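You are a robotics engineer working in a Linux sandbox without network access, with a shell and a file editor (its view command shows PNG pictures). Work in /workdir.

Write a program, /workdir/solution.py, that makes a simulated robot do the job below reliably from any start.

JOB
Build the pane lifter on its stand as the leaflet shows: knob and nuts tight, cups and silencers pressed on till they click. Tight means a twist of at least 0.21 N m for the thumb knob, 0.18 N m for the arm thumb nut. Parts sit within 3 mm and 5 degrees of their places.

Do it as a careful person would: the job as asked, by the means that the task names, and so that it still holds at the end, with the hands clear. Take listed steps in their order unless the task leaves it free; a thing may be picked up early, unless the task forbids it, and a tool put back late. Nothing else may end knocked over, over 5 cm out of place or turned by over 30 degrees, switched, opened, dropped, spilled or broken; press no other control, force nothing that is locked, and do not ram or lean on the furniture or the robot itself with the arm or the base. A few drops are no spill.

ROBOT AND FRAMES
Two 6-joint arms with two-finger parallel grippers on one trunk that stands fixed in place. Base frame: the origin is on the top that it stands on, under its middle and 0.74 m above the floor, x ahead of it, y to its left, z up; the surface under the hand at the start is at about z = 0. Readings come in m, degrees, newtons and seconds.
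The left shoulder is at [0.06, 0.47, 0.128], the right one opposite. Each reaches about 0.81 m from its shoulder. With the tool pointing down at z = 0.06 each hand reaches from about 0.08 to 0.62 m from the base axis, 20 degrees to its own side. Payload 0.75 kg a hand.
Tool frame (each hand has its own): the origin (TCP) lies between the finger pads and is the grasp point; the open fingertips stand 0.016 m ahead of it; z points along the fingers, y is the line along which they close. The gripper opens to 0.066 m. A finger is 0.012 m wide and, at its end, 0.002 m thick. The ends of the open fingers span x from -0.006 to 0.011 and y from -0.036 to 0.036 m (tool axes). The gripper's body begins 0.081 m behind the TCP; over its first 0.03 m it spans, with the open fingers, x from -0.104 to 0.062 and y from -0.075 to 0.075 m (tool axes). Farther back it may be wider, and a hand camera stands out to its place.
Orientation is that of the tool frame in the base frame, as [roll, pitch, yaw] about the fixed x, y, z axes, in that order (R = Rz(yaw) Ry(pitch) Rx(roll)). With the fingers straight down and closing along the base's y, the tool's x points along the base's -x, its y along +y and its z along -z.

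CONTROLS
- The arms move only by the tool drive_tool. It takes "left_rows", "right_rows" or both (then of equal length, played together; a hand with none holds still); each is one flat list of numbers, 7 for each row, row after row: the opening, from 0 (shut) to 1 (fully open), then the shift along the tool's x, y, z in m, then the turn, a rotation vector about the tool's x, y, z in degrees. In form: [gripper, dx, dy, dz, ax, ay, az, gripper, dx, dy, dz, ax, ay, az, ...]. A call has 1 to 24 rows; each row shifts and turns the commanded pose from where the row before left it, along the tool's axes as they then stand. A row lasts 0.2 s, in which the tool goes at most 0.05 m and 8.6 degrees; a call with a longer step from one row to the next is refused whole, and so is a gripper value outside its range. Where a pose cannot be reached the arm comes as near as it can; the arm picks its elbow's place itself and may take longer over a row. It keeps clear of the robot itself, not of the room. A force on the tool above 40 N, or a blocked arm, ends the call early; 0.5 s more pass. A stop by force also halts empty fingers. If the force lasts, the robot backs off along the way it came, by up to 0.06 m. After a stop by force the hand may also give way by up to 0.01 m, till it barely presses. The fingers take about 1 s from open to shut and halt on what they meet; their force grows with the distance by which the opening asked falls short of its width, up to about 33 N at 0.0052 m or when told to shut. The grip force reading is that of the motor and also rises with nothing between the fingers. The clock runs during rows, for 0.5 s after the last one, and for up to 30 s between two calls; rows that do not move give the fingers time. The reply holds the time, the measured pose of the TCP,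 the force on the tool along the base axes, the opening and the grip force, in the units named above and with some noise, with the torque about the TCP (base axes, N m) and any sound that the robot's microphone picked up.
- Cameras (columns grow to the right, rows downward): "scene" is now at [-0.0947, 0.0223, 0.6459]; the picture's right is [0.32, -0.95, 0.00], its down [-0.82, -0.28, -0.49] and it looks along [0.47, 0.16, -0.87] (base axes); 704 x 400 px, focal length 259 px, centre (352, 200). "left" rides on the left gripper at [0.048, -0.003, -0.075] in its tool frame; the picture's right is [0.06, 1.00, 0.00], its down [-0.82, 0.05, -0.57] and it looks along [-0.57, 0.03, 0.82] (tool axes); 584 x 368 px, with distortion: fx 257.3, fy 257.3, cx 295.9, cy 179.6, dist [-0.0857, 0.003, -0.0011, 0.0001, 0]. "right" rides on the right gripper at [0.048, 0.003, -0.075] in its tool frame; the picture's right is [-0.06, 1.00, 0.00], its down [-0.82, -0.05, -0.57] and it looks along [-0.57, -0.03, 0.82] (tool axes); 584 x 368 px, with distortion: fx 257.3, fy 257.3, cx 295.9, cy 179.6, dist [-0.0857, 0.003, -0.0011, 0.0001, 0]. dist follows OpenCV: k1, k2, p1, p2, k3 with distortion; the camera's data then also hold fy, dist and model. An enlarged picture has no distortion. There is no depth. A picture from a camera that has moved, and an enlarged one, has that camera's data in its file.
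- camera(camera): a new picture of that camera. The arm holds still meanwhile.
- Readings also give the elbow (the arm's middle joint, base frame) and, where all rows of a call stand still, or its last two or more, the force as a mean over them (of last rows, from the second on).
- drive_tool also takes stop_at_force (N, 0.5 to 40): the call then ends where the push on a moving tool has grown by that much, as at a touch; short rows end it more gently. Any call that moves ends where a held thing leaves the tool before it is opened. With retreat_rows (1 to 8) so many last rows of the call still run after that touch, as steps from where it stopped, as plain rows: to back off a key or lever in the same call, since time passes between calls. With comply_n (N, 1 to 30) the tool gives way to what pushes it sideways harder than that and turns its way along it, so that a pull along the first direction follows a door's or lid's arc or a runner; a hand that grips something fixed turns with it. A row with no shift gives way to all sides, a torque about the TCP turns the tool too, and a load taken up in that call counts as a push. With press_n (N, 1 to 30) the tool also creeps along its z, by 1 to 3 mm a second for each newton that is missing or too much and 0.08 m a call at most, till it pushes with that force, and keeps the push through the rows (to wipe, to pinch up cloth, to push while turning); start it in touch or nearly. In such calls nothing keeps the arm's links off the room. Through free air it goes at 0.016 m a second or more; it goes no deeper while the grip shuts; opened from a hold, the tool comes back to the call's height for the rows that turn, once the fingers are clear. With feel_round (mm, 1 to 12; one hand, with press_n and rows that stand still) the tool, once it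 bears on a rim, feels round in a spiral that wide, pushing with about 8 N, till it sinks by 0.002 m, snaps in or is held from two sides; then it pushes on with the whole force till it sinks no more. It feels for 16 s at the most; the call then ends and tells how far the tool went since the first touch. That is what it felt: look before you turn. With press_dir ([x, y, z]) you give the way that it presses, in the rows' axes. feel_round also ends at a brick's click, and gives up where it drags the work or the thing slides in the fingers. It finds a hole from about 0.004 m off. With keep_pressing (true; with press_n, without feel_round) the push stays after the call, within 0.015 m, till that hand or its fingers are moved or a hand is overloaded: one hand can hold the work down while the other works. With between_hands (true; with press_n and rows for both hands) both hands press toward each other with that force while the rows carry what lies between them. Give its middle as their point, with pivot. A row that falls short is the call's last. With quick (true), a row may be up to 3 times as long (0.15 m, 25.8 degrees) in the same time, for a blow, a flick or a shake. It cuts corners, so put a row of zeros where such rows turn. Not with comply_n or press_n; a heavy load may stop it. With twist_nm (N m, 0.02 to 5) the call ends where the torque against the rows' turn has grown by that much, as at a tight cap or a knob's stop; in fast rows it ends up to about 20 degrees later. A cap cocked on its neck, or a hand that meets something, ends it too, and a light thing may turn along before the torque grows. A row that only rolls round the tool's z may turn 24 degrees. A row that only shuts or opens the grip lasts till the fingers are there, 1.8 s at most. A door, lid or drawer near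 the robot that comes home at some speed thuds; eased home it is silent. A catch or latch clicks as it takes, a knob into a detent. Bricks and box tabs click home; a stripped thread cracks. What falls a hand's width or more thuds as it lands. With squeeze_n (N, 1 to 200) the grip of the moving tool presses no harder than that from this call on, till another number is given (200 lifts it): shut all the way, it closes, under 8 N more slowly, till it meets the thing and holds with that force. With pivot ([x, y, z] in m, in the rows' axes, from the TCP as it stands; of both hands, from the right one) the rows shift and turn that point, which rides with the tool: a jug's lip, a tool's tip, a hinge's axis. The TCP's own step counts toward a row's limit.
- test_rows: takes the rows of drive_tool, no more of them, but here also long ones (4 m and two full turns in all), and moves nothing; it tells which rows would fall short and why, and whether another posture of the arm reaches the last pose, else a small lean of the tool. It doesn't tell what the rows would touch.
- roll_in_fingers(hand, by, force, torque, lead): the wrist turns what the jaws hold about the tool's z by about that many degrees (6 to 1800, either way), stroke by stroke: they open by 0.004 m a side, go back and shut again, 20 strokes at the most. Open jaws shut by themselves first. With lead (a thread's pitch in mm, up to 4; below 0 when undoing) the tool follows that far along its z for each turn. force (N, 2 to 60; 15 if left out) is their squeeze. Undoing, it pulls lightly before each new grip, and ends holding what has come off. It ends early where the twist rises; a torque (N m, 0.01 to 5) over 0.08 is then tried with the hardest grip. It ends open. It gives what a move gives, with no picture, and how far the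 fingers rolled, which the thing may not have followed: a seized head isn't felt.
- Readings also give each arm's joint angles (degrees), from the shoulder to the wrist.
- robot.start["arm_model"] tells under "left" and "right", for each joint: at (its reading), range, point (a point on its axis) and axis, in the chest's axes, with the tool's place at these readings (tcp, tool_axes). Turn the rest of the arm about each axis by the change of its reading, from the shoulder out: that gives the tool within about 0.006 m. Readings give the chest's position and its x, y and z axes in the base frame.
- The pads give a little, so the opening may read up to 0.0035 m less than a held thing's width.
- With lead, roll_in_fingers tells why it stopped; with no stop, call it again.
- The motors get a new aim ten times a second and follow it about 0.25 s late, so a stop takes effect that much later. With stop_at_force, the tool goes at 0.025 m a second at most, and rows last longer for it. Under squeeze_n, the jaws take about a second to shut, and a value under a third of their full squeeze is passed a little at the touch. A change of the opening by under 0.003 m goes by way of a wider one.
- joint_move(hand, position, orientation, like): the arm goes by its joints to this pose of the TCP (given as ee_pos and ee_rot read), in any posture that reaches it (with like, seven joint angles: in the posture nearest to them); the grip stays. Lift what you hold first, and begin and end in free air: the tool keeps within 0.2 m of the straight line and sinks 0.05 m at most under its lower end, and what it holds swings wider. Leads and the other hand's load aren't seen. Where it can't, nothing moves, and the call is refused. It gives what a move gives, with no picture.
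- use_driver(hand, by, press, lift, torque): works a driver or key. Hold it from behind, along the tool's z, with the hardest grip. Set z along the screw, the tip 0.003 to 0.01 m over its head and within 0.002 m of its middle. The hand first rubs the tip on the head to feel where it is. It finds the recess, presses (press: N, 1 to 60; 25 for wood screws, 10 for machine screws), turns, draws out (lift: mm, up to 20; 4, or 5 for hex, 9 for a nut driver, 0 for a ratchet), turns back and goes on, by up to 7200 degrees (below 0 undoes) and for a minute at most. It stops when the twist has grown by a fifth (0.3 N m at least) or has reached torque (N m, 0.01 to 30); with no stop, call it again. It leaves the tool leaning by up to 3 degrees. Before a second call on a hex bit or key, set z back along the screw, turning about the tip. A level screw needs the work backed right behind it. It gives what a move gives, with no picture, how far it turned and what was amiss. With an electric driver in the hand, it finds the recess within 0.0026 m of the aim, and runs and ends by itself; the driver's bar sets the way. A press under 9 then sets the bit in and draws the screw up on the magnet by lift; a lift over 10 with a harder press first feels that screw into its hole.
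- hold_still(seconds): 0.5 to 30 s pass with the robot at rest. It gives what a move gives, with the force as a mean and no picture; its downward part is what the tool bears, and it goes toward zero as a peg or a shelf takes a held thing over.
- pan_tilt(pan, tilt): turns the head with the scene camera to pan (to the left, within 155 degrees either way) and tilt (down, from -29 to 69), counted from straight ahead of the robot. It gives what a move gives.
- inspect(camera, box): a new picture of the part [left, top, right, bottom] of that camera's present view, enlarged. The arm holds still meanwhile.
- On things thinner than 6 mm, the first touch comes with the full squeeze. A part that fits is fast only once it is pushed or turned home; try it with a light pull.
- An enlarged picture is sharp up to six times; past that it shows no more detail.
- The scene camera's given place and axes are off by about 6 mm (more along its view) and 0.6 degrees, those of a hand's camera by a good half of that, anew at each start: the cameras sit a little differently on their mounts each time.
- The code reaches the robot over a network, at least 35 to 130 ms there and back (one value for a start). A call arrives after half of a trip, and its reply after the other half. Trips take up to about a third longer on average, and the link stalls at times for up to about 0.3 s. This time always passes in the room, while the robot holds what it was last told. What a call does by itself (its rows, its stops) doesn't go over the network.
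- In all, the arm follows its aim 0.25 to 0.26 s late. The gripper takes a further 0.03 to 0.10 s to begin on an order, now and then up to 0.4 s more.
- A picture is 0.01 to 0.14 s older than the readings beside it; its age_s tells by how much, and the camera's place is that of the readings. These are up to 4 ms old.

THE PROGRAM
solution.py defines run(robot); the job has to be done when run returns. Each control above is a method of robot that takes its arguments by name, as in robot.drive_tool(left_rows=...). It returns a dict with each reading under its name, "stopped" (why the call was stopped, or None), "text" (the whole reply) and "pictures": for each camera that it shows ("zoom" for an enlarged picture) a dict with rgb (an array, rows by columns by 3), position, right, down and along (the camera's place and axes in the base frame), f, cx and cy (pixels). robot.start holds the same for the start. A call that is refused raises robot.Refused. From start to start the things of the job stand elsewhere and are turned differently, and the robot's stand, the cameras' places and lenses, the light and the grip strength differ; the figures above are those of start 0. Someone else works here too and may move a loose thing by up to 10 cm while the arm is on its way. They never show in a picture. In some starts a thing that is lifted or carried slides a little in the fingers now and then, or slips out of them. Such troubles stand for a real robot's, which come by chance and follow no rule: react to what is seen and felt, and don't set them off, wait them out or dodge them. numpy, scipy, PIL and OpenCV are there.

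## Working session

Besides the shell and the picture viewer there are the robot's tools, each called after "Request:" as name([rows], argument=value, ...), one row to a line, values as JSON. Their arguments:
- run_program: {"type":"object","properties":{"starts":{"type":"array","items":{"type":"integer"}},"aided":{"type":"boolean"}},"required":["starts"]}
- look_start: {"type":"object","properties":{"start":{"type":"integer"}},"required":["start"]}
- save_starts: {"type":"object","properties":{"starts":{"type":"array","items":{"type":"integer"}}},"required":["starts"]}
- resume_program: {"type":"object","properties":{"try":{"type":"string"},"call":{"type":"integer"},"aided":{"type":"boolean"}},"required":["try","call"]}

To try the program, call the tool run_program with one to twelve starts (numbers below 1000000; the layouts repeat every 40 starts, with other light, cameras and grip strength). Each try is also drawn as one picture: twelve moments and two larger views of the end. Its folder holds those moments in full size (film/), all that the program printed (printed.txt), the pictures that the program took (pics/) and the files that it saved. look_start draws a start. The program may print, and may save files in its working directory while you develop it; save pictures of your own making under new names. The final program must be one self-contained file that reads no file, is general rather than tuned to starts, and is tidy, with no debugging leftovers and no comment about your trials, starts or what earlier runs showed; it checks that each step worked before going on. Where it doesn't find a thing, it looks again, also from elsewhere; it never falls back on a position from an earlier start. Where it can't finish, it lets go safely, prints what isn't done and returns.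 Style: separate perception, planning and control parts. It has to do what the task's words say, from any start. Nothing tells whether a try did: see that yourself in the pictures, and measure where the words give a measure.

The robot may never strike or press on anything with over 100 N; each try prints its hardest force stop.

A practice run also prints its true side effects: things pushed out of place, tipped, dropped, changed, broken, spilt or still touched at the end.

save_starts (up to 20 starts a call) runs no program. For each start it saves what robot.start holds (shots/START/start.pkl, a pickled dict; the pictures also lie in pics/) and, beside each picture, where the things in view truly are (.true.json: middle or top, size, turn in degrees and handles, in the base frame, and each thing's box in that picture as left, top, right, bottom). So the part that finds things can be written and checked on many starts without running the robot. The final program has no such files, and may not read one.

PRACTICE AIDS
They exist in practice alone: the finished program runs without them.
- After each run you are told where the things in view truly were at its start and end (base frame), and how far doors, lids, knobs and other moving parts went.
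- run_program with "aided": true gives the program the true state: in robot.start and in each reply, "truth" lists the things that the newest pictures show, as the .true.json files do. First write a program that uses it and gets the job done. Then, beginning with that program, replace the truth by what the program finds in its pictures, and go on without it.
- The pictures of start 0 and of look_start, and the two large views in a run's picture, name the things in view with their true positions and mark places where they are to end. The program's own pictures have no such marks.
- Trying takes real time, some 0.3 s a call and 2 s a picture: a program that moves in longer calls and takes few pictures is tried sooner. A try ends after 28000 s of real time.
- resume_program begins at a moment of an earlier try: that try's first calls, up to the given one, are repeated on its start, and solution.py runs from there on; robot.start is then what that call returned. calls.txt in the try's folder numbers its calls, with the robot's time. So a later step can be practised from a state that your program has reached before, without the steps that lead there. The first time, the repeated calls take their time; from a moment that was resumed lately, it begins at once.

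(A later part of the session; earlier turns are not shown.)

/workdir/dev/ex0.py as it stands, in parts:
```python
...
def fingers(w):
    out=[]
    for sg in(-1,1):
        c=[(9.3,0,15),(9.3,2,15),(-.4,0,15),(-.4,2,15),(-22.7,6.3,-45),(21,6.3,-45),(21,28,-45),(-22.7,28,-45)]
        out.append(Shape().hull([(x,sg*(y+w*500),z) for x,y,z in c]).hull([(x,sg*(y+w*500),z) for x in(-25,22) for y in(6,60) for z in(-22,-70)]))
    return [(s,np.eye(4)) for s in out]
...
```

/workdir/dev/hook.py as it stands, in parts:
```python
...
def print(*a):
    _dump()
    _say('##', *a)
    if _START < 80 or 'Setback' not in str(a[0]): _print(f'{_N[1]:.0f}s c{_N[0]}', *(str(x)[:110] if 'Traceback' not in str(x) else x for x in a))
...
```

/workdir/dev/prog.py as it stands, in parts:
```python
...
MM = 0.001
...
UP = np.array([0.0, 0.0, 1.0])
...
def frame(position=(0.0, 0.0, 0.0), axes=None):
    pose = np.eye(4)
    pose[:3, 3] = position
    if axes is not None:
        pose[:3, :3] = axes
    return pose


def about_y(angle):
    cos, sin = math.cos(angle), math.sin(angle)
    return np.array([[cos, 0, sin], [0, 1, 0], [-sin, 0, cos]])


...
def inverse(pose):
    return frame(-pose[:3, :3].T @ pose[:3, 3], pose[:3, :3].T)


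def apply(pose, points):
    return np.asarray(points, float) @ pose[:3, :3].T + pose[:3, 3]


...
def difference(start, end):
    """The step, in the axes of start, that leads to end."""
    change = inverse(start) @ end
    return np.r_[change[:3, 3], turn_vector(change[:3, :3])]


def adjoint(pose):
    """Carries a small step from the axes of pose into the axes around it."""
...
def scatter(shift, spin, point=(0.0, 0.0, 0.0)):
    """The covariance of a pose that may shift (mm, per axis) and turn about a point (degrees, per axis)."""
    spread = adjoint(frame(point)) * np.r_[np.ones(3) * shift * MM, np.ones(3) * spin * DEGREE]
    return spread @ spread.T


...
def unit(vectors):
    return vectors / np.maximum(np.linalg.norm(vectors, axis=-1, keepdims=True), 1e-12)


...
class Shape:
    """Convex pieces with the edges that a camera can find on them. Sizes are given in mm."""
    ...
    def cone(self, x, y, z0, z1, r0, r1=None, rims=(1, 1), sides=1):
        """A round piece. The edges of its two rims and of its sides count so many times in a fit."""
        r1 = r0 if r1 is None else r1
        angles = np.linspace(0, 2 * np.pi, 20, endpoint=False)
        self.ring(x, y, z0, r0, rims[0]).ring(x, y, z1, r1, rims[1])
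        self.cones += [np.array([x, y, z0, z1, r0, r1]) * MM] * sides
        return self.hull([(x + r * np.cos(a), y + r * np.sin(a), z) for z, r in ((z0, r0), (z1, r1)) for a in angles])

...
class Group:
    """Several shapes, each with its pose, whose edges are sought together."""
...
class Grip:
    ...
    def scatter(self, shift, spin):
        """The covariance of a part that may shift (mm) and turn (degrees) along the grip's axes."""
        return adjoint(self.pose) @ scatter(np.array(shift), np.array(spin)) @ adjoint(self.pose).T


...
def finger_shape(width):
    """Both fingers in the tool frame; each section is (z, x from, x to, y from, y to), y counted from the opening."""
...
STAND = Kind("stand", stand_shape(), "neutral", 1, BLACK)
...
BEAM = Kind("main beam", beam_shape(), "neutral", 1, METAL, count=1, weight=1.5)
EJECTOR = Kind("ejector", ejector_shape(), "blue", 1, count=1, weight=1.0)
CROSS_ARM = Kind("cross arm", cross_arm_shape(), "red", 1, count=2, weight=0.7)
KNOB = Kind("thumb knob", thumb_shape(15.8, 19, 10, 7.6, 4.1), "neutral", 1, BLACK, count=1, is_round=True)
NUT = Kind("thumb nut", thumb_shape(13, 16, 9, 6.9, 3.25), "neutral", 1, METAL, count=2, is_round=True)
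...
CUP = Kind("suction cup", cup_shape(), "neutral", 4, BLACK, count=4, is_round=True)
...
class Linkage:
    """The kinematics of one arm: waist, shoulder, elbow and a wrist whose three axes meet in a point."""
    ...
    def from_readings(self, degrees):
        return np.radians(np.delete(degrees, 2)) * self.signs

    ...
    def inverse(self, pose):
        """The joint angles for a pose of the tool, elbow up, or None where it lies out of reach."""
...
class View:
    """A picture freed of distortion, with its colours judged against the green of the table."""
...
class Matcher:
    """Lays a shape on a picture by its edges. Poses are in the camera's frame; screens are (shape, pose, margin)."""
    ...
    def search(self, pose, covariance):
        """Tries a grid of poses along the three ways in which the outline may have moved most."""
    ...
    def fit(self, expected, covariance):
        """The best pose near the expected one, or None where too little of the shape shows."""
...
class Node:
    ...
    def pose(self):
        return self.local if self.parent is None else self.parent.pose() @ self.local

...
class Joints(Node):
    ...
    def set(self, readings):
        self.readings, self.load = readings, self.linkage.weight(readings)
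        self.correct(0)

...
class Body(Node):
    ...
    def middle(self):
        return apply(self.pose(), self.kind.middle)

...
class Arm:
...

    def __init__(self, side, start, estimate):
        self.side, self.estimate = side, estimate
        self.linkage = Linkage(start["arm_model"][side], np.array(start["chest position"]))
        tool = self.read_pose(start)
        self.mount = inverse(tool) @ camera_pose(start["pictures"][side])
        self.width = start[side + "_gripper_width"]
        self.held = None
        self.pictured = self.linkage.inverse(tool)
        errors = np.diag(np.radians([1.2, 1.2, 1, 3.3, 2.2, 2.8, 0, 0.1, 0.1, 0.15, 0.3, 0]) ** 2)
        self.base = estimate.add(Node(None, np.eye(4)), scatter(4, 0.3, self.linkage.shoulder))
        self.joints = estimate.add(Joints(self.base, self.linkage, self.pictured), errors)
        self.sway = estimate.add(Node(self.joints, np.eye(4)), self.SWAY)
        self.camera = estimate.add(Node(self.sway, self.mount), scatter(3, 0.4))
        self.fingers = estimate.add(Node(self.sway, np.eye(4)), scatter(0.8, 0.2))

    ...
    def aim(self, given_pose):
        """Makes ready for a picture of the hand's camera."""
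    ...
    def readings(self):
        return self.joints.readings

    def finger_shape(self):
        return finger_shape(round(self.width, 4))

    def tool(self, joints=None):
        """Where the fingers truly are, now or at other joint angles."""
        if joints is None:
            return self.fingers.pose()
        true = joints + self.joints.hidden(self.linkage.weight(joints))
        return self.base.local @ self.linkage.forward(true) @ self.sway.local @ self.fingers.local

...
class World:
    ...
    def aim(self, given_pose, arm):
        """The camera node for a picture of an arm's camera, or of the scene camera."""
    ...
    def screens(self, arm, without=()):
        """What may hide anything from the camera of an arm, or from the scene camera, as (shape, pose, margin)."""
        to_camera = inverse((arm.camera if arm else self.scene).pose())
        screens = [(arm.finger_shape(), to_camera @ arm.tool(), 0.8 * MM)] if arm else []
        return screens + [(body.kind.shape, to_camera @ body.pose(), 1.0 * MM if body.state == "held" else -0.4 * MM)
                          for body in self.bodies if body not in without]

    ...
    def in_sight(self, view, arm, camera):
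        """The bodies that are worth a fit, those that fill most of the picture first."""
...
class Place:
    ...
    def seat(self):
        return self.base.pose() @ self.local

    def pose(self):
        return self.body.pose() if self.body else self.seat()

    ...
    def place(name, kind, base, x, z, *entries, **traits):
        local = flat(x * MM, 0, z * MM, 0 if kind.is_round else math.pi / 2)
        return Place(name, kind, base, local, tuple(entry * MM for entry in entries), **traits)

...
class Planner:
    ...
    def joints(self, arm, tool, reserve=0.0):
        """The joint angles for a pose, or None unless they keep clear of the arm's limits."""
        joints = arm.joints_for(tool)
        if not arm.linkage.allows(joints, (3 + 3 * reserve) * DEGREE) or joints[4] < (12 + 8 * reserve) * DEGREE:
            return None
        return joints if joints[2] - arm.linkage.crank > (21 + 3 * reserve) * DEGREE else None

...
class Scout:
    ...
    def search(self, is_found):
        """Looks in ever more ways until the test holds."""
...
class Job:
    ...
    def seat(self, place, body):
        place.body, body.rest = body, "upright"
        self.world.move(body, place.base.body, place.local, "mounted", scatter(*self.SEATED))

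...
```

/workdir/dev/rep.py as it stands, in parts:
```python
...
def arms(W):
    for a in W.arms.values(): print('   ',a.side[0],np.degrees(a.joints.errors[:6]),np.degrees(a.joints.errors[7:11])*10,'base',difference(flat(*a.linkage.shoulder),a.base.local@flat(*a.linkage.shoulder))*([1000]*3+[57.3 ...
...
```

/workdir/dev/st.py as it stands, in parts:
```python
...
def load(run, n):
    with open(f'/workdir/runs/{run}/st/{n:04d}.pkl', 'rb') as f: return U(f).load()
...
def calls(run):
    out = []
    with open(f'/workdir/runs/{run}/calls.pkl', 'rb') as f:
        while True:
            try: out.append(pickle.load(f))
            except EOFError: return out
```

```bash
cd /workdir; sed -n 1,215p parts/c_vision.py; cat dev/rf.py | head -30; ls runs/038_start19/pics | head -5; head -3 runs/038_start19/calls.txt
```

```text
# ======================================================================================
# Perception: one picture
# ======================================================================================

def camera_pose(picture):
    axes = np.c_[picture["right"], picture["down"], picture["along"]]
    return frame(picture["position"], Rotation.from_matrix(axes).as_matrix())


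class View:
    """A picture freed of distortion, with its colours judged against the green of the table."""

    def __init__(self, picture):
        self.given_pose = camera_pose(picture)
        self.focal = picture["f"]
        self.centre = np.array([picture["cx"], picture["cy"]]) - 0.5
        self.size = np.array(picture["rgb"].shape[1::-1])
        self.rgb = self.undistorted(picture)
        smooth = cv2.GaussianBlur(self.rgb.astype(np.float32), (0, 0), 0.8)
        logs = np.log(smooth + 6)
        cast = (logs[..., 0] + logs[..., 2]) / 2 - logs[..., 1]
        warmth = (logs[..., 0] - logs[..., 2]) / 2
        shade = logs.mean(2)
        green = (cast < -0.13) & (cast > -0.4) & (np.abs(warmth) < 0.22) & (shade > 4.1)
        if green.sum() < 200:
            green = cast <= np.quantile(cast, 0.05)
        level = np.median(shade[green])
        cast, warmth, self.shade = cast - np.median(cast[green]), warmth - np.median(warmth[green]), shade - level
        plain = np.abs(warmth) < 0.28
        self.colours = {"red": (warmth >= 0.28) & (cast > 0.3), "yellow": (warmth >= 0.28) & (cast < 0.15),
                        "blue": warmth <= -0.28, "neutral": plain & ((cast > 0.115) | (self.shade < -0.95))}
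        self.table = (np.abs(warmth) < 0.11) & ~self.colours["neutral"]
        tones = np.sqrt(smooth * (160 / math.exp(level)) + 6)
        self.tones = (2 * tones - tones.mean(2, keepdims=True)).astype(np.float32)

    def undistorted(self, picture):
        if "dist" not in picture:
            return picture["rgb"]
        ideal = np.array([[self.focal, 0, self.centre[0]], [0, self.focal, self.centre[1]], [0, 0, 1]])
        lens = ideal.copy()
        lens[1, 1] = picture.get("fy", self.focal)
        maps = cv2.initUndistortRectifyMap(lens, np.array(picture["dist"], float), None, ideal,
                                           tuple(self.size.tolist()), cv2.CV_32FC1)
        return cv2.remap(picture["rgb"], *maps, cv2.INTER_CUBIC, borderMode=cv2.BORDER_REPLICATE)

    def project(self, points):
        return points[..., :2] / np.maximum(points[..., 2:], 4 * MM) * self.focal + self.centre

    def contains(self, points, border=3):
        pixels = self.project(points)
        return (points[:, 2] > 20 * MM) & np.all((pixels > border) & (pixels < self.size - 1 - border), axis=1)

    def on_level(self, camera, pixels, height):
        """Where the sight lines through the pixels meet a level plane."""
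        rays = np.c_[(np.atleast_2d(pixels) - self.centre) / self.focal, np.ones(np.size(pixels) // 2)] @ camera[:3, :3].T
        return camera[:3, 3] + rays * (height - camera[2, 3]) / np.minimum(rays[:, 2:], -0.05)

    def motion(self, pose, points):
        """How the pixels of a shape's points move with a small step of its pose."""
        seen = apply(pose, points)
        slopes = np.zeros((len(points), 2, 3))
        slopes[:, 0, 0] = slopes[:, 1, 1] = 1
        slopes[:, :, 2] = -seen[:, :2] / seen[:, 2:]
        slopes = slopes * (self.focal / seen[:, 2, None, None]) @ pose[:3, :3]
        return np.concatenate([slopes, np.cross(points[:, None], slopes)], axis=2)

    def paint(self, mask, solids, pose, corner=(0, 0)):
        """Fills the outline of the solids in a mask whose top left pixel is the given corner of the picture."""
        for solid in solids:
            points = apply(pose, solid.corners)
            if points[:, 2].max() > 20 * MM:
                pixels = np.clip(self.project(points) - corner, -2e4, 2e4)
                cv2.fillConvexPoly(mask, cv2.convexHull(np.round(pixels * 8).astype(np.int32)), 1, shift=3)
        return mask

    def nearest_edges(self, pixels, normals, reach):
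        """The distance along each normal to the likeliest edge within reach, and how clear that edge is."""
        steps = np.arange(-math.ceil(reach) - 1, math.ceil(reach) + 1.1, 0.5)
        across = pixels[:, None] + steps[:, None] * normals[:, None]
        profile = 0
        for side in (-1.2, 0, 1.2):
            grid = (across + side * normals[:, None, ::-1] * (-1, 1)).astype(np.float32)
            profile = profile + cv2.remap(self.tones, grid, None, cv2.INTER_CUBIC, borderMode=cv2.BORDER_REPLICATE) / 3
        slope, steps = np.linalg.norm(profile[:, 2:] - profile[:, :-2], axis=2), steps[1:-1]
        peaks = np.zeros(slope.shape, bool)
        peaks[:, 1:-1] = (slope[:, 1:-1] >= slope[:, 2:]) & (slope[:, 1:-1] > slope[:, :-2])
        merit = peaks * slope / (slope + 0.8) * np.exp(-(steps / reach) ** 2)
        best = np.clip(merit.argmax(1), 1, len(steps) - 2)
        before, top, after = (slope[np.arange(len(pixels)), best + k] for k in (-1, 0, 1))
        offsets = steps[best] + 0.25 * np.clip((before - after) / np.minimum(before - 2 * top + after, -1e-6), -1, 1)
        return offsets, peaks.any(1) * np.clip((top - 0.15) / 0.6, 0, 1)

    def edge_maps(self, low, high, blur):
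        """For eight directions, how near each pixel of a window is to an edge that faces that way."""
        window = self.tones[low[1]:high[1], low[0]:high[0]]
        dx, dy = (cv2.Sobel(window, cv2.CV_32F, *order) / 8 for order in ((1, 0), (0, 1)))
        xx, xy, yy = (dx * dx).sum(2), (dx * dy).sum(2), (dy * dy).sum(2)
        maps = []
        for angle in np.arange(8) * math.pi / 8:
            cos, sin = math.cos(angle), math.sin(angle)
            energy = np.maximum(cos * cos * xx + 2 * cos * sin * xy + sin * sin * yy, 0)
            strength = (energy / (energy + 0.15) * (energy / (xx + yy + 1e-9)) ** 4).astype(np.float32)
            maps.append(cv2.GaussianBlur(cv2.dilate(strength, np.ones((blur, blur), np.uint8)), (0, 0), blur / 3))
        return np.array(maps)


@dataclass
class Match:
    pose: np.ndarray          # of the shape, in the camera's frame
    information: np.ndarray   # how sharply the edges fix a step of that pose
    pull: tuple = (0,) * 6    # and how they still pull on it
    quality: float = 1.0      # the share of the expected edge points that were found

    def bearing(self):
        """The match without what size and foreshortening tell, which a distant camera misjudges for all things alike."""
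        eye = np.r_[inverse(self.pose)[:3, 3], 0, 0, 0]
        keep = np.linalg.inv(np.eye(6) + self.information @ (np.outer(eye, eye) / 10 + scatter(0, np.array([10, 10, 0]))))
        return Match(self.pose, keep @ self.information, keep @ self.pull, self.quality)


class Matcher:
    """Lays a shape on a picture by its edges. Poses are in the camera's frame; screens are (shape, pose, margin)."""

    ENOUGH = 10

    def __init__(self, view, shape, screens=()):
        self.view, self.shape, self.screens = view, shape, screens
        self.balls = np.array([(*apply(pose, screen.ball[:3]), screen.ball[3]) for screen, pose, _ in screens]).reshape(-1, 4)

    def visible(self, pose, points):
        seen = apply(pose, points)
        shown = self.view.contains(seen)
        for (shape, place, margin), near in zip(self.screens, grazes(seen, self.balls).any(1)):
            if near and shown.any():
                back = inverse(place)
                shown[shown] = ~shape.hides(back[:3, 3], apply(back, seen[shown]), margin)
        return shown

    def samples(self, pose, spacing=3.5):
        """Edge points of the shape that should show, their pixels and the edges' normals in the picture."""
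        points, tangents = self.shape.edges(inverse(pose)[:3, 3], spacing / self.view.focal)
        shown = self.visible(pose, points)
        points, tangents = points[shown], tangents[shown]
        pixels = self.view.project(apply(pose, points))
        along = unit(self.view.project(apply(pose, points + 0.1 * MM * tangents)) - pixels)
        return points, pixels, along[:, ::-1] * (1, -1)

    def search(self, pose, covariance):
        """Tries a grid of poses along the three ways in which the outline may have moved most."""
        points, pixels, normals = self.samples(pose)
        if len(points) < self.ENOUGH:
            return None
        every = len(points) // 160 + 1
        points, pixels, normals = points[::every], pixels[::every], normals[::every]
        root = np.linalg.cholesky(covariance)
        motion = self.view.motion(pose, points).reshape(-1, 6) @ root
        _, spreads, ways = np.linalg.svd(motion, full_matrices=False)
        spreads, ways = spreads[:3] / math.sqrt(len(points)), ways[:3]
        if spreads[0] < 1.2:
            return pose
        step = max(1.5, np.prod(np.maximum(spreads, 1.5)) ** (1 / 3) / 4, spreads[0] / 16)
        axes = [np.arange(-int(3 * spread / step), int(3 * spread / step) + 1) * step / spread for spread in spreads]
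        grid = np.stack(np.meshgrid(*axes), -1).reshape(-1, 3)
        grid = grid[(grid ** 2).sum(1) < 10]
        moved = np.round(pixels.ravel() + grid @ ways @ motion.T).astype(np.int32).reshape(len(grid), -1, 2)
        moved = np.clip(moved, 0, self.view.size - 1)
        low, high = np.maximum(moved.min((0, 1)) - 4, 0), moved.max((0, 1)) + 5
        maps = self.view.edge_maps(low, high, round(step))
        facing = np.round(np.arctan2(normals[:, 1], normals[:, 0]) * 8 / math.pi).astype(int) % 8
        scores = maps[facing, moved[..., 1] - low[1], moved[..., 0] - low[0]].mean(1) - 0.006 * (grid ** 2).sum(1)
        return pose @ nudge(root @ (grid[scores.argmax()] @ ways))

    def fit(self, expected, covariance):
        """The best pose near the expected one, or None where too little of the shape shows."""
        pose = self.search(expected, covariance)
        if pose is None:
            return None
        prior = np.linalg.inv(covariance)
        moved = math.inf
        for reach in (3, 2, 2) if pose is expected else (5, 3, 2, 2):
            if moved > 1.5:
                points, first, normals = self.samples(pose)
                if len(points) < self.ENOUGH:
                    return None
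            pixels = self.view.project(apply(pose, points))
            offsets, clarity = self.view.nearest_edges(pixels, normals, reach)
            targets = pixels + normals * offsets[:, None]
            slopes = np.einsum("ni,nij->nj", normals, self.view.motion(pose, points))
            for _ in range(3):
                errors = ((targets - pixels) * normals).sum(1)
                weights = 3 / (1 + len(points) / 80) * clarity / (1 + (3 * errors / reach) ** 2) ** 2
                information = slopes.T @ (slopes * weights[:, None])
                pull = slopes.T @ (weights * errors)
                step = np.linalg.solve(information + prior, pull + prior @ difference(pose, expected))
                pose = pose @ nudge(step)
                pixels = self.view.project(apply(pose, points))
            moved = np.abs(pixels - first).max()
        quality = np.mean((np.abs(errors) < 1) & (clarity > 0.25))
        return Match(pose, information, pull - information @ step, quality)

    def share(self, mask, pose, points):
        """The share of the points that fall on a mask, or None where most of them are hidden."""
        shown = self.visible(pose, points)
        if shown.mean() < 0.3:
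            return None
        columns, rows = np.round(self.view.project(apply(pose, points[shown]))).astype(int).T
        return mask[rows, columns].mean()


@dataclass
class Sighting:
    kind: Kind
    rest: str
    pose: np.ndarray          # in the base frame
    score: float
"""offline test of refind on the swung beam"""
exec(open('/workdir/dev/plan3.py').read().split("if __name__")[0])
import json
def pic(f):
    c=json.load(open(f+'.json')); c={k:(np.array(v) if isinstance(v,list) else v) for k,v in c.items()}; c['rgb']=cv2.imread(f+'.png')[...,::-1].copy(); return View(c)
import glob
W=World(pickle.load(open('/workdir/shots/1/start.pkl','rb'))); W.history=None; a=W.arms['left']; a.width=0.032
fs=sorted(glob.glob('/workdir/runs/037_start41/pics/*left.png'))
for f in fs[10:20]:
    for b in W.things(BEAM): W.forget(b)
    b=W.add(Body(BEAM,None,np.eye(4),'loose'),scatter(1,1)); g=BEAM.grip()
    W.move(b,a.fingers,in_fingers(g,inverse(gripping(BEAM,g,np.eye(4),0,0))),'held',g.scatter((1,1,1),(1,1,1)))
    v=pic(f[:-4]); a.joints.set(a.linkage.inverse(v.given_pose@inverse(a.mount))); t=time.time(); W.refind(v,a); t=time.time()-t; m=W.observe(v,a).get(b)
    print(f[-14:],'%.1f'%t,np.degrees(math.atan2(b.local[0,2],-b.local[2,2])),m and m.quality)
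000_left.json
000_left.png
000_right.json
000_right.png
000_scene.json
1 0.9 s joint_move
2 4.9 s drive_tool
3 5.7 s joint_move
```

```bash
cd /workdir/dev; cat >> st.py <<'EOF'
import json, glob
def pic_of(run, n):
    """The picture taken by call n."""
    C = calls(run); r = next(c for c in C if c[0] == n)
    idx = sum(1 for c in C if c[1] in ('camera', 'inspect') and c[0] <= n)
    cam = r[2]['camera'] if r[1] == 'camera' else 'zoom'
    fs = sorted(glob.glob(f'/workdir/runs/{run}/pics/*.png'))
    return fs, idx, cam
def raw(f):
    c = json.load(open(f[:-4] + '.json')); c = {k: (np.array(v) if isinstance(v, list) else v) for k, v in c.items()}
    c['rgb'] = cv2.imread(f)[..., ::-1].copy(); return c
EOF
ls ../runs/038_start19/pics/*.png | wc -l; ls ../runs/038_start19/pics/*.png | sed -n '4,9p;$p'; cat ../runs/038_start19/pics/000_left.json | head -c 600; ls ../runs/038_start19/pics | sed -n '60,64p'; python3 - <<'EOF'
import pickle
f=open('/workdir/runs/038_start19/calls.pkl','rb'); C=[]
while True:
    try: C.append(pickle.load(f))
    except EOFError: break
print(len(C), sum(c[1] in ('camera','inspect') for c in C))
c=[c for c in C if c[0]==935][0]; print({k:v for k,v in c[3].items() if k not in('truth',)})
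EOF
```

```text
198
../runs/038_start19/pics/007_scene.png
../runs/038_start19/pics/008_zoom.png
../runs/038_start19/pics/009_zoom.png
../runs/038_start19/pics/010_zoom.png
../runs/038_start19/pics/011_zoom.png
../runs/038_start19/pics/012_zoom.png
../runs/038_start19/pics/992_right.png
{"position": [0.2957, 0.0767, 0.3263], "right": [-0.0536, 0.9985, 0.014], "down": [0.8221, 0.0362, 0.5682], "along": [0.5668, 0.042, -0.8228], "f": 257.3, "cx": 295.9, "cy": 179.6, "fy": 257.3, "dist": [-0.0857, 0.003, -0.0011, 0.0001, 0], "model": "radial", "age_s": 0.02}1031_right.png
103_left.json
103_left.png
1044_right.json
1044_right.png
1318 195
{'stopped': None, 'text': 'taken', 'taken': ''}
```

```bash
cd /workdir/dev; cat > t.py <<'EOF'
from st import *
P = load('038_start19', 1034); W = P.world; arm = W.arms['right']
cup = arm.held
for n in (932, 935):
    v = View(raw(f'/workdir/runs/038_start19/pics/{n}_right.png'))
    cam = W.aim(v.given_pose, arm); C = inverse(cam.pose())
    S = P.places[0].base.body.pose()
    # ideal poses in stand frame
    def ideal(p): return np.eye(4) if p.base is None else ideal(p.base) @ p.local
    done = [p for p in P.places if p.body]
    post = ideal(P.places[14]); print(P.places[14].name)
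    held = frame((0.0035, 0.0001, -0.0057), about_y(np.radians(-30)) ) 
    cupm = Matcher(v, CUP.shape, W.screens(arm, [cup])[:1]).fit(C @ cup.pose(), scatter(2, 3))
    lip = apply(cupm.pose, (0, 0, 0.030))
    def report(name, stand_cam):
        l = apply(inverse(stand_cam), lip) - post[:3, 3]
        print(n, name, 'lip - post', l * 1000, 'cam z axis in stand', np.degrees(inverse(stand_cam)[:2, 2]))
    report('estimate', C @ S)
    print('  est seat', (apply(inverse(S), P.places[14].seat()[:3, 3]) - post[:3, 3]) * 1000)
    scr = W.screens(arm, [b for b in W.bodies if b is not cup])
    for name, ps in (('all', done), ('no arm', [p for p in done if p.kind is not CROSS_ARM])):
        g = Group([(STAND.shape, np.eye(4))] + [(p.kind.shape, ideal(p)) for p in ps])
        for cov in (scatter(2, 0.15), scatter(3, 1)):
            m = Matcher(v, g, scr).fit(C @ S, cov); m = Matcher(v, g, scr).fit(m.pose, cov)
            report(name + ' q%.2f' % m.quality, m.pose)
EOF
OMP_NUM_THREADS=1 python3 t.py
```

```text
near left cup
932 estimate lip - post [-151.9 -175.7  -26.1] cam z axis in stand [-32.7   1.9]
  est seat [-0.3 -1.3 -1. ]Traceback (most recent call last):
  File "/workdir/dev/t.py", line 24, in <module>
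    m = Matcher(v, g, scr).fit(C @ S, cov); m = Matcher(v, g, scr).fit(m.pose, cov)
                                                                       ^^^^^^
AttributeError: 'NoneType' object has no attribute 'pose'
```

```bash
cd /workdir/runs/038_start19; for f in $(ls pics/*_right.json | sort -V | awk -F'[/_]' '$2>900 && $2<1000'); do echo $f $(cut -c1-45 $f); done; grep -n "camera" calls.txt | awk '$1+0>925 && $1+0<950'
```

```text
pics/911_right.json {"position": [0.3431, -0.0652, 0.1743], "righ
pics/915_right.json {"position": [0.3433, -0.0651, 0.2196], "righ
pics/920_right.json {"position": [0.4501, -0.3012, 0.1433], "righ
pics/924_right.json {"position": [0.4501, -0.299, 0.1023], "right
pics/931_right.json {"position": [0.1822, -0.0434, 0.1432], "righ
pics/932_right.json {"position": [0.1822, -0.0435, 0.1429], "righ
pics/943_right.json {"position": [0.1827, -0.0486, 0.1418], "righ
pics/977_right.json {"position": [0.3029, -0.3207, 0.1532], "righ
pics/981_right.json {"position": [0.3047, -0.3215, 0.1131], "righ
pics/989_right.json {"position": [0.2985, 0.1321, 0.2571], "right
pics/992_right.json {"position": [0.2981, 0.1325, 0.228], "right"
932:932 1330.5 s camera
935:935 1332.4 s camera
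947:947 1350.5 s camera
```

```bash
cd /workdir/dev; cat >> st.py <<'EOF'
def views(run):
    fs = sorted(glob.glob(f'/workdir/runs/{run}/pics/*.png'), key=lambda f: int(os.path.basename(f).split('_')[0]))[3:]
    ns = [c[0] for c in calls(run) if c[1] in ('camera', 'inspect')]
    assert len(fs) == len(ns), (len(fs), len(ns))
    return dict(zip(ns, fs))
EOF
sed -i "s#v = View(raw(f'/workdir/runs/038_start19/pics/{n}_right.png'))#v = View(raw(views('038_start19')[n]))#" t.py; OMP_NUM_THREADS=1 python3 t.py
```

```text
near left cup
932 estimate lip - post [ 1.7 -1.6 76.8] cam z axis in stand [-4.2 -2.5]
  est seat [-0.3 -1.3 -1. ]
932 all q0.66 lip - post [ 2.4 -1.  77.7] cam z axis in stand [-4.3 -2.5]
932 all q0.65 lip - post [ 3.2 -1.  77.5] cam z axis in stand [-4.6 -2.5]
932 no arm q0.72 lip - post [ 2.6 -1.  77.5] cam z axis in stand [-4.4 -2.5]
932 no arm q0.70 lip - post [ 3.1 -1.3 77.7] cam z axis in stand [-4.6 -2.6]
near left cup
935 estimate lip - post [ 0.4 -3.8 46.9] cam z axis in stand [-4.6 -3. ]
  est seat [-0.3 -1.3 -1. ]
935 all q0.52 lip - post [ 0.5 -3.2 48. ] cam z axis in stand [-4.6 -3. ]
935 all q0.53 lip - post [ 1.  -3.  47.9] cam z axis in stand [-4.8 -3.2]
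935 no arm q0.60 lip - post [ 0.6 -3.3 48. ] cam z axis in stand [-4.7 -3. ]
935 no arm q0.60 lip - post [ 0.8 -3.4 48.1] cam z axis in stand [-4.8 -3.1]
```

```bash
cd /workdir/dev; cat > t.py <<'EOF'
from st import *
P = load('038_start19', 1034); W = P.world; arm = W.arms['right']
cup = arm.held; V = views('038_start19'); place = P.places[14]
print('fingers', difference(np.eye(4), arm.fingers.local) * (1000, 1000, 1000, 57, 57, 57), 'cam', difference(arm.mount, arm.camera.local) * (1000, 1000, 1000, 57, 57, 57))
print('sway', difference(np.eye(4), arm.sway.local) * (1000, 1000, 1000, 57, 57, 57), 'base', difference(np.eye(4), arm.base.local) * (1000, 1000, 1000, 57, 57, 57), np.degrees(arm.joints.errors))
for n in sorted(V):
    if not 930 < n < 1034: continue
    v = View(raw(V[n])); sw = arm.sway.local.copy()
    arm.joints.set(arm.linkage.inverse(v.given_pose @ inverse(arm.mount))); cam = arm.camera; C = inverse(cam.pose())
    m = Matcher(v, CUP.shape, W.screens(arm, [cup])[:1]).fit(C @ cup.pose(), scatter(2, 3))
    S = inverse(place.seat())
    print(n, 'ekf bottom', apply(S @ cup.pose(), (0, 0, 0)) * 1000, 'lip', apply(S @ cup.pose(), (0, 0, 0.03)) * 1000, 'fit lip', apply(S @ cam.pose() @ m.pose, (0, 0, 0.03)) * 1000, 'q %.2f' % m.quality)
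    out = []
    for b in W.in_sight(v, arm, cam):
        if b is cup: continue
        mm = Matcher(v, b.kind.shape, W.screens(arm, [b])).fit(C @ b.pose(), scatter(1.5, 0.3))
        if mm:
            pts = b.kind.middle
            out.append('%s %s q%.2f' % (b.kind.name[-4:], (apply(cam.pose() @ mm.pose, pts) - b.middle()) * 1000, mm.quality))
    print('    ', ' '.join(out))
EOF
OMP_NUM_THREADS=1 python3 t.py
```

```text
fingers [-0.9 -1.   1.2 -0.2 -0.  -0. ] cam [-0.4  0.9 -1.6 -0.1 -0.1  0.2]
sway [-0.2  0.1  0.7  0.1  0.  -0. ] base [ 1.6  3.7  2.5  0.1  0.4 -0. ] [-0.6 -0.  -0.3  1.9  2.  -0.9  0.  -0.  -0.1 -0.  -0.1  0. ]
932 ekf bottom [-0.4  1.4 47.9] lip [-0.4  2.  77.9] fit lip [-2.1 -0.  77.6] q 0.49
     beam [-0.2  0.2 -0.5] q0.86  arm [ 0.   0.  -1.2] q0.73 tand [-0.5  0.4 -0.1] q0.98  cup [-0.4  0.2 -0.3] q0.93  nut [-0.3 -0.  -0.3] q0.80 eeve [-0.9  0.1  0.2] q0.93
935 ekf bottom [ 0.5  2.  18.9] lip [ 0.3  2.3 48.9] fit lip [-0.8  2.3 47.6] q 0.36
     beam [-0.4  0.   0. ] q0.75  arm [ 0.8  0.2 -1.7] q0.78 tand [-0.3  0.2 -0.2] q0.98  nut [-0.3  0.3 -0.3] q0.86 eeve [-0.7  0.3  0.1] q0.72  cup [-0.2  0.1 -0.5] q0.94
947 ekf bottom [-0.3  1.6 18.3] lip [-0.4  1.9 48.3] fit lip [-0.9  1.2 44.3] q 0.88
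     beam [-0.3 -0.3  0.3] q0.79  arm [ 1.  -0.2 -1.4] q0.76 tand [-0.2 -0.1  0.1] q1.00  nut [-0.1  0.1 -0.2] q0.79 eeve [-0.4 -0.3  0.2] q0.84  cup [-0.  -0.1 -0.3] q0.91
960 ekf bottom [-1.   1.5 17.6] lip [-1.1  1.8 47.6] fit lip [-1.4  1.5 44.4] q 0.85
     beam [-0.3 -0.3 -0.2] q0.81  arm [ 1.  -0.1 -1.7] q0.73 tand [-0.5 -0.   0.1] q1.00  nut [-0.5  0.   0.2] q0.77 eeve [-0.6 -0.4  0.2] q0.74  cup [-0.2 -0.1 -0.4] q0.95
973 ekf bottom [-0.   0.7 17.1] lip [ 0.   1.  47.1] fit lip [-0.4  0.6 44.1] q 0.85
     beam [-0.5  0.1  0.3] q0.74  arm [ 1.1 -0.2 -1.8] q0.85 tand [-0.4 -0.1  0. ] q1.00  nut [-0.3  0.1 -0.2] q0.90 eeve [-0.6  0.1  0. ] q0.85  cup [-0.2  0.  -0.4] q0.95
986 ekf bottom [-0.6  2.  18.2] lip [-0.7  2.2 48.2] fit lip [-0.9  1.9 46.4] q 0.93
     beam [-0.   0.2 -0.2] q0.78  arm [ 1.   0.1 -1.5] q0.79 tand [-0.1  0.2  0.3] q0.98  nut [-0.1  0.1  0.1] q0.84 eeve [-0.5  0.3  0.4] q0.91  cup [-0.   0.2 -0.1] q0.95
998 ekf bottom [ 0.6  1.3 14.2] lip [ 0.5  1.5 44.2] fit lip [ 0.5  1.3 42.8] q 0.91
     beam [-0.2 -0.2 -0. ] q0.79  arm [ 1.2 -0.2 -1.7] q0.83 tand [-0.3 -0.2  0. ] q0.98  nut [-0.2 -0.  -0.4] q0.86 eeve [-0.6 -0.3  0.3] q0.87
1011 ekf bottom [-2.3  0.2 16.2] lip [-2.3  0.4 46.2] fit lip [-2.4  0.3 45.6] q 0.95
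     beam [-0.2  0.1  0.2] q0.77  arm [ 1.5 -0.1 -2.1] q0.87 tand [-0.2  0.   0.1] q1.00  nut [-0.2  0.1 -0. ] q0.87 eeve [-0.5  0.1  0.4] q0.82  cup [-0.   0.1 -0.2] q0.97
1024 ekf bottom [-2.   2.7 15.3] lip [-1.9  2.7 45.3] fit lip [-1.8  2.6 45.4] q 0.93
     beam [-0.  -0.2  0.4] q0.75  arm [ 1.2 -0.1 -1.2] q0.69 tand [-0.  -0.2  0.5] q0.98  nut [-0.1  0.1  0.2] q0.72 eeve [-0.  -0.5  0.4] q0.72  cup [ 0.  -0.1  0.1] q0.94
```

```bash
cd /workdir/dev; cat > kin2.py <<'EOF'
"""camera poses by rigid fits to the assembly, against the kinematic model"""
from st import *
import re
run = sys.argv[1]
dump = sorted(glob.glob(f'/workdir/runs/{run}/st/*.pkl'))[-1]
P = load(run, int(dump[-8:-4])); W = P.world; V = views(run)
done_at = {}
for l in open(f'/workdir/runs/{run}/log.txt'):
    m = re.search(r' c(\d+) DONE (.*) aside', l)
    if m: done_at[m.group(2)] = int(m.group(1))
heldat = {}
for l in open(f'/workdir/runs/{run}/log.txt'):
    m = re.search(r' c(\d+)  look ([lr]) (.*)', l)
    if m: heldat[int(m.group(1))] = m.group(3)
stand = P.places[0].base.body; S = stand.pose()
def ideal(p): return np.eye(4) if p.base is None else ideal(p.base) @ p.local
C = {c[0]: c for c in calls(run)}
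rows = []
for n, f in V.items():
    if 'left' not in f and 'right' not in f: continue
    arm = W.arms['left' if 'left' in f else 'right']
    txt = heldat.get(n, '')
    if 'sta' not in txt or '*' in txt and re.search(r'(bea|eje|arm)\*', txt): continue
    v = View(raw(f)); j = arm.linkage.inverse(v.given_pose @ inverse(arm.mount))
    last = max(m for m in C if m < n and arm.side + '_joint angles' in C[m][3]); r = C[last][3]
    j0 = arm.linkage.from_readings(r[arm.side + '_joint angles']); arm.width = r[arm.side + '_gripper_width']
    arm.sway.local = np.eye(4); arm.joints.set(j if np.abs(j - j0).max() < 1 else j0)
    ps = [p for p in P.places if done_at.get(p.name, 1e9) <= n and p.kind in (BEAM, EJECTOR, KNOB, NUT)]
    others = [p for p in P.places if done_at.get(p.name, 1e9) <= n and p not in ps]
    if not ps: continue
    Cm = inverse(arm.camera.pose())
    scr = [(arm.finger_shape(), Cm @ arm.tool(), 1 * MM)] + [(p.kind.shape, Cm @ S @ ideal(p), 1 * MM) for p in others]
    if '*' in txt: scr.append((Shape().cone(0, 0, -15, 25, 22), Cm @ arm.tool(), 1 * MM))
    g = Group([(STAND.shape, np.eye(4))] + [(p.kind.shape, ideal(p)) for p in ps])
    m = Matcher(v, g, scr).fit(Cm @ S, scatter(3, 1))
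    if not m: continue
    m = Matcher(v, g, scr).fit(m.pose, scatter(2, 1))
    if not m or m.quality < 0.6: continue
    T = S @ inverse(m.pose) @ inverse(arm.camera.local) @ arm.fingers.local
    d = difference(arm.tool(), T); R = arm.tool()[:3, :3]
    A = adjoint(inverse(inverse(S) @ T)); sd = np.sqrt(np.diag(A @ np.linalg.inv(m.information + 1e-3 * np.eye(6)) @ A.T))
    rows.append((n, arm.side, arm.readings.copy(), T, A, m.information))
    print(n, arm.side[0], 'q%.2f' % m.quality, np.degrees(arm.readings).round().astype(int), 'd', R @ d[:3] * 1000, np.degrees(R @ d[3:]), 'sd %.1f %.2f' % (sd[:3].max() * 1000, np.degrees(sd[3:].max())))
EOF
OMP_NUM_THREADS=1 python3 kin2.py 038_start19 | grep " r q" | cut -c1-130 | awk 'NR%2==0' | head -40
```

```text
133 r q0.67 [ 57  19 104  -2  55  65] d [ 1.4  2.1 -2.3] [-0.2  0.1  0. ] sd 5.8 3.06
407 r q0.72 [83 20 95 -2 64 54] d [ 0.6 -2.6 -0. ] [0.7 0.4 0.7] sd 3.2 0.65
506 r q1.00 [  42   51   33   -5   80 -168] d [ 0.3 -1.4  0.4] [ 0.3 -0.3 -0.3] sd 10.3 2.67
660 r q0.75 [ 59  33  64   7  53 161] d [0.9 0.4 1.3] [0.3 0.5 0.4] sd 0.4 0.18
690 r q0.71 [ 58  42  42  -2  94 163] d [ 0.6 -0.  -0.1] [-0.1  0.2 -0.1] sd 0.4 0.21
704 r q0.71 [ 58  47  33  -2 101 163] d [1.  0.1 2.6] [ 0.2 -0.   0. ] sd 0.4 0.17
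762 r q0.63 [  70   39   55   -7   56 -168] d [0.5 1.4 0.5] [-0.5  0.3  0. ] sd 0.9 0.29
818 r q0.72 [ 43  37  61  13  78 102] d [ 1.7 -1.2 -0.1] [ 0.8  1.4 -0.4] sd 0.3 0.21
829 r q1.00 [  48   55   41   -2   83 -162] d [ 0.6 -0.   2.7] [ 0.4 -2.  -0.4] sd 7.5 9.39
838 r q0.73 [  60   23   75   -1   81 -119] d [ 0.8 -0.7  2.3] [-0.1  0.2  0. ] sd 0.5 0.13
860 r q0.80 [  60   23   74   -1   82 -119] d [ 0.3 -0.3  1.9] [-0.   0.2 -0.1] sd 0.5 0.15
935 r q0.70 [  70   41   49   -7   58 -168] d [ 0.8  1.3 -0.2] [-0.6  0.3  0.1] sd 0.9 0.37
960 r q0.69 [  70   42   49   -7   58 -168] d [ 1.   1.5 -0.7] [-0.4  0.2 -0.1] sd 0.9 0.37
986 r q0.73 [  70   42   49   -7   59 -169] d [ 0.9  2.  -1.3] [-0.7  0.2 -0.2] sd 1.0 0.36
1011 r q0.74 [  70   42   48   -7   58 -169] d [ 0.9  1.5 -0.8] [-0.5  0.3 -0. ] sd 0.9 0.33
1037 r q0.83 [  70   42   41   -7   65 -169] d [ 1.5  2.2 -1.5] [-0.6  0.2 -0.2] sd 1.6 0.43
1042 r q0.70 [  70   43   48   -8   59 -169] d [ 1.   1.4 -0.5] [-0.4  0.3 -0. ] sd 0.9 0.36
1068 r q0.70 [  70   43   48   -8   59 -168] d [ 0.9  1.5 -0.7] [-0.7  0.3  0.1] sd 0.9 0.37
1094 r q0.69 [  70   43   48   -8   59 -169] d [ 1.   1.4 -0.5] [-0.4  0.3 -0. ] sd 0.9 0.36
1156 r q0.74 [  70   42   45   -8   63 -169] d [ 1.3  1.3 -1.2] [-0.4  0.3 -0.1] sd 1.4 0.42
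1194 r q0.70 [  70   41   50   -7   58 -169] d [ 0.7  1.2 -0.7] [-0.4  0.2 -0. ] sd 1.0 0.37
1220 r q0.73 [  70   42   49   -7   58 -169] d [ 1.   1.4 -0.7] [-0.6  0.3  0. ] sd 1.0 0.37
1246 r q0.87 [  70   43   42   -7   64 -169] d [ 0.8  1.7 -0.9] [-0.4  0.1 -0.2] sd 1.0 0.24
1265 r q0.68 [ 44  36  54  11  85 104] d [ 0.8 -2.8 -1.9] [ 1.3  0.5 -0.1] sd 0.6 0.22
1282 r q0.73 [ 44  36  50  11  89 106] d [ 0.8 -1.7 -1.3] [ 0.6  0.4 -0.1] sd 0.7 0.22
```

```bash
cd /workdir; for k in beam ejector knob arm nut silencer sleeve; do echo "== $k"; python3 dev/q4.py $k '03[678]' | python3 -c "
import sys,re,collections,numpy as np
L=sys.stdin.readlines()
h=collections.Counter((int(re.search(r'rub (\d+)',l).group(1)), ' ok ' in l) for l in L)
print(sorted(h.items()))
g=collections.defaultdict(list)
for l in L:
    m=re.search(r'^\S+ (.*) rub \d+ ok \[(.*?)\]',l)
    if m: g[m.group(1)].append([float(x) for x in m.group(2).split()])
for k,v in g.items(): print('  ',k,len(v),np.mean(v,0).round(1),np.std(v,0).round(1))
"; done; python3 dev/q4.py silencer '03[678]' | grep -v "rub 0 ok"
```

```text
== beam
[((0, False), 3), ((0, True), 13), ((1, True), 1), ((2, True), 4), ((4, True), 1), ((6, True), 1)]
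   main l 20 [0.6 0.5] [0.4 0.5]
== ejector
[((0, False), 2), ((0, True), 18), ((2, True), 2), ((16, False), 3)]
    l 20 [0.5 0.5] [0.5 0.5]
== knob
[((0, True), 14), ((1, True), 4), ((2, True), 1), ((8, True), 1)]
   thumb l 18 [0.5 0.4] [0.9 1. ]
   thumb r 2 [ 0.6 -1.4] [1. 0.]
== arm
[((0, False), 2), ((0, True), 25), ((1, True), 1), ((2, True), 4), ((4, True), 2), ((5, True), 1), ((6, True), 1), ((8, True), 1), ((12, True), 1), ((16, False), 1)]
   left cross l 20 [-0.7 -0.1] [1.  0.7]
   right cross l 9 [-0.6  0.4] [0.8 0.8]
   right cross r 7 [-0.6  0.2] [0.6 0.5]
== nut
[((0, True), 9), ((1, True), 5), ((2, True), 9), ((6, True), 2), ((7, True), 2), ((8, True), 2), ((9, True), 1), ((10, True), 1), ((12, True), 1)]
   left thumb l 16 [1.3 0.8] [0.8 0.9]
   right thumb l 5 [0.3 0.9] [0.4 0.7]
   right thumb r 11 [ 0.4 -1.7] [1.  1.1]
== silencer
[((0, False), 2), ((0, True), 25), ((1, False), 1), ((1, True), 3), ((2, False), 3), ((2, True), 3), ((6, True), 1)]
   left l 10 [0.7 0.6] [0.6 0.8]
   left r 6 [ 0.7 -0.8] [0.4 0.8]
   right l 6 [-0.1  0.8] [0.8 0.6]
   right r 10 [ 1.2 -0.6] [0.8 0.8]
== sleeve
[((0, False), 1), ((0, True), 57), ((1, True), 2), ((2, True), 2), ((8, True), 1)]
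   far left l 16 [0. 0.] [0.3 0.3]
   far right l 2 [0.3 0. ] [0.4 0. ]
   far right r 14 [0.7 0.3] [0.5 0.7]
   near left l 10 [-0.2  0.6] [0.7 0.7]
   near left r 6 [ 0.6 -1.6] [0.5 0.3]
   near right r 14 [-0.1 -0.6] [1.2 0.8]
036_7 left l rub 1 ok [-0.   1.8] st 0.818 |  -13.9 rx1.0 w14.6 0.2/0.8 0.2/0.6 0.3/-0.1
036_6 left l rub 2 ok [1.  1.6] st 0.766 |  0.5 rx-0.1 w14.2 0.2/-0.0 0.2/0.5 0.2/2.2
037_47 left l rub 2 not click [ 0.6 -0.3] st 0.816 |  -13.7 rx0.4 w14.5 0.3/0.2 0.5/-0.5 0.5/0.7
036_5 left l rub 6 ok [0.4 1.4] st 0.544 |  -29.3 rx0.2 w14.3 0.7/-0.6 0.3/-0.1 0.7/1.7
036_4 left r rub 1 ok [ 0.3 -1.7] st 0.920 |  0.5 rx0.5 w14.7 0.2/-0.1 0.5/2.0 0.7/1.8
038_19 left r rub 2 ok [ 0.6 -1.8] st 0.879 |  -29.8 rx-0.0 w14.7 0.4/-0.1 0.9/0.1 0.9/1.3
036_2 right l rub 2 not click [-0.   0.9] st 0.884 |  -51.8 rx0.3 w14.5 0.2/-0.6 0.3/0.3 0.4/0.9
036_2 right l rub 2 not click [0.1 0.9] st 0.884 |  -51.8 rx-0.1 w14.4 0.2/1.2 0.4/0.5 0.5/1.3
036_7 right r rub 0 e fingers  |  -0.0 rx0.0 w14.5 None None
037_0 right r rub 0 sit right [1.5 0. ] st 0.908 |  -29.5 rx0.1 w14.6 0.1/-1.1 0.1/0.4 0.9/0.8
037_12 right r rub 1 ok [2.  0.5] st 0.958 |  2.3 rx-0.7 w14.7 0.3/0.0 0.4/-1.3 0.3/0.9
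037_14 right r rub 1 sit right [0.6 1.7] st 0.909 |  -29.7 rx0.3 w14.5 0.4/-0.0 0.9/0.9 1.3/2.5
037_43 right r rub 2 ok [ 0.5 -2. ] st 0.882 |  -30.3 rx0.1 w14.8 0.6/0.5 0.7/0.3 0.7/2.2
```

```bash
cd /workdir/dev; cat > q5.py <<'EOF'
"""true miss of each part just before it is lowered"""
from st import *
import re, collections
rows = []
for p in sys.argv[1:]:
  for f in sorted(glob.glob(f'/workdir/runs/{p}_start*/log.txt')):
    run = f.split('/')[3]; s = int(run.split('start')[1])
    if 80 <= s < 120: continue
    C = {c[0]: c for c in calls(run)}
    if not C[0][3].get('truth'): continue
    L = Linkage(C[0][3]['arm_model']['left'], np.array(C[0][3]['chest position']))
    cur = None; ms = []
    for l in open(f):
        n = int(l.split()[1][1:])
        m = re.search(r'MOUNT (.*) (left|right) \[(.*)\]', l)
        if m: cur = dict(name=m.group(1), arm=m.group(2), seat=np.array(m.group(3).split(), float), n=None, rub=0); ms.append(cur)
        elif cur and ' reach ' in l and 'low' not in cur: cur['n'] = n
        elif cur and ' lower ' in l: cur['low'] = 1
        elif cur and ' rub ' in l: cur['rub'] += 1
        elif cur and ' DONE ' in l:
            for c in ms:
                if c['name'] == cur['name']: c['done'] = n
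    for c in ms:
        if not c['n'] or 'done' not in c: continue
        word = {'beam': 'beam', 'ejector': 'ejector', 'knob': 'knob', 'arm': 'cross arm', 'nut': 'nut', 'silencer': 'silencer', 'sleeve': 'sleeve', 'cup': 'cup'}[c['name'].split()[-1]]
        def at(n):
            ts = [t for t in C[n][3].get('truth') or [] if word in t['name'] and np.hypot(*(np.array(t['centre'][:2]) * 1000 - c['seat'][:2])) < 15 and t['centre'][2] > 0.06]
            return np.array(ts[0]['centre']) * 1000 if ts else None
        a, b = at(c['n']), at(c['done'])
        if a is None or b is None: continue
        r = C[c['n']][3]; R = Rotation.from_euler('xyz', r[c['arm'] + '_ee_rot'], degrees=True).as_matrix()
        y = unit(R[:, 1] * (1, 1, 0)); x = np.cross(y, -UP); e = (a - b) * (1, 1, 0)
        out = unit(np.array(r[c['arm'] + '_ee_pos']) * (1, 1, 0) - (0.06, 0.47 if c['arm'] == 'left' else -0.47, 0))
        rows.append((c['name'], c['arm'], e @ x, e @ y, e @ out, e @ np.cross(UP, out), e[0], e[1], r[c['arm'] + '_joint angles'][6], c['rub']))
g = collections.defaultdict(list)
for r in rows: g[(r[0].split()[-1], r[0], r[1])].append(r[2:])
print('tool x y | out, side | base x y | j6 rub')
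for k, v in sorted(g.items()):
    v = np.array(v); print('%-22s' % (k[1] + ' ' + k[2][0]), len(v), v.mean(0), 'sd', v.std(0)[:2], 'j6sd %.0f' % v[:, 6].std())
e = np.array([r[2:4] for r in rows]); print(len(e), 'rms', np.sqrt((e ** 2).mean(0)).round(2).tolist())
EOF
OMP_NUM_THREADS=1 python3 q5.py '03[5678]'
```

```text
tool x y | out, side | base x y | j6 rub
left cross arm l       3 [  0.6   0.3  -0.7  -0.3  -0.7   0.3 -14.4   0. ] sd [0.5 0.5] j6sd 91
right cross arm l      1 [   0.     1.     0.9   -0.4    0.    -1.  -111.1    4. ] sd [0. 0.] j6sd 0
right cross arm r      1 [ 1.  -0.  -0.6  0.8 -1.   0.  55.8  0. ] sd [0. 0.] j6sd 0
main beam l            4 [ -0.7   0.    0.6  -0.4   0.   -0.8 -38.1   2. ] sd [0.5 0.7] j6sd 8
far left cup l         2 [-0.5 -0.5  0.7 -0.   0.5 -0.5 44.2  0. ] sd [0.5 0.5] j6sd 3
far right cup r        1 [  1.4  -0.3   0.3   1.4  -1.    1.  109.    0. ] sd [0. 0.] j6sd 0
near left cup l        3 [   1.4    2.     2.4    0.1    1.3   -2.  -123.6    1.3] sd [1.2 0. ] j6sd 1
near left cup r        3 [  -1.     2.9   -1.4   -2.7    2.    -2.3 -168.3   12.7] sd [0.8 0.5] j6sd 0
near right cup r       1 [   1.5    1.6   -1.2   -1.9    1.    -2.  -114.2    2. ] sd [0. 0.] j6sd 0
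ejector l              3 [ -0.3  -0.7  -0.1  -0.7  -0.7  -0.3 -34.9   0. ] sd [0.5 0.5] j6sd 5
thumb knob l           3 [  0.6   0.5   0.3  -0.7  -0.3  -0.7 158.7   0.3] sd [0.2 1. ] j6sd 5
left thumb nut l       2 [ -1.6   0.1  -1.8   0.2  -1.    1.5 162.2   1. ] sd [1.4 0.9] j6sd 10
right thumb nut r      2 [   0.6    1.     0.2   -1.2    1.    -0.5 -152.6    4. ] sd [0.7 1.3] j6sd 2
left silencer l        1 [  1.   -0.    0.8  -0.6   0.   -1.  133.7   0. ] sd [0. 0.] j6sd 0
left silencer r        1 [ -0.4   2.2   0.1  -2.2   2.   -1.  160.1   2. ] sd [0. 0.] j6sd 0
right silencer l       1 [  0.    0.    0.    0.    0.    0.  -32.1   0. ] sd [0. 0.] j6sd 0
right silencer r       1 [ -1.4   2.5  -0.6  -2.8   2.   -2.  163.4   0. ] sd [0. 0.] j6sd 0
far left sleeve l      2 [-0.   0.4 -0.3  0.4  0.   0.5 44.3  0. ] sd [1.  0.5] j6sd 3
far right sleeve r     2 [ -0.7   0.2  -0.   -0.7   0.5  -0.5 105.8   0. ] sd [0.7 0.2] j6sd 2
near left sleeve l     1 [  -1.     1.     0.3   -1.4   -1.    -1.  -110.6    0. ] sd [0. 0.] j6sd 0
near left sleeve r     1 [  -1.2    1.9   -1.5   -1.7    1.    -2.  -167.3    0. ] sd [0. 0.] j6sd 0
near right sleeve r    2 [   1.    -0.5    0.9   -0.7    1.     0.5 -116.5    1.5] sd [0.  0.5] j6sd 2
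41 rms [1.12, 1.35]
```

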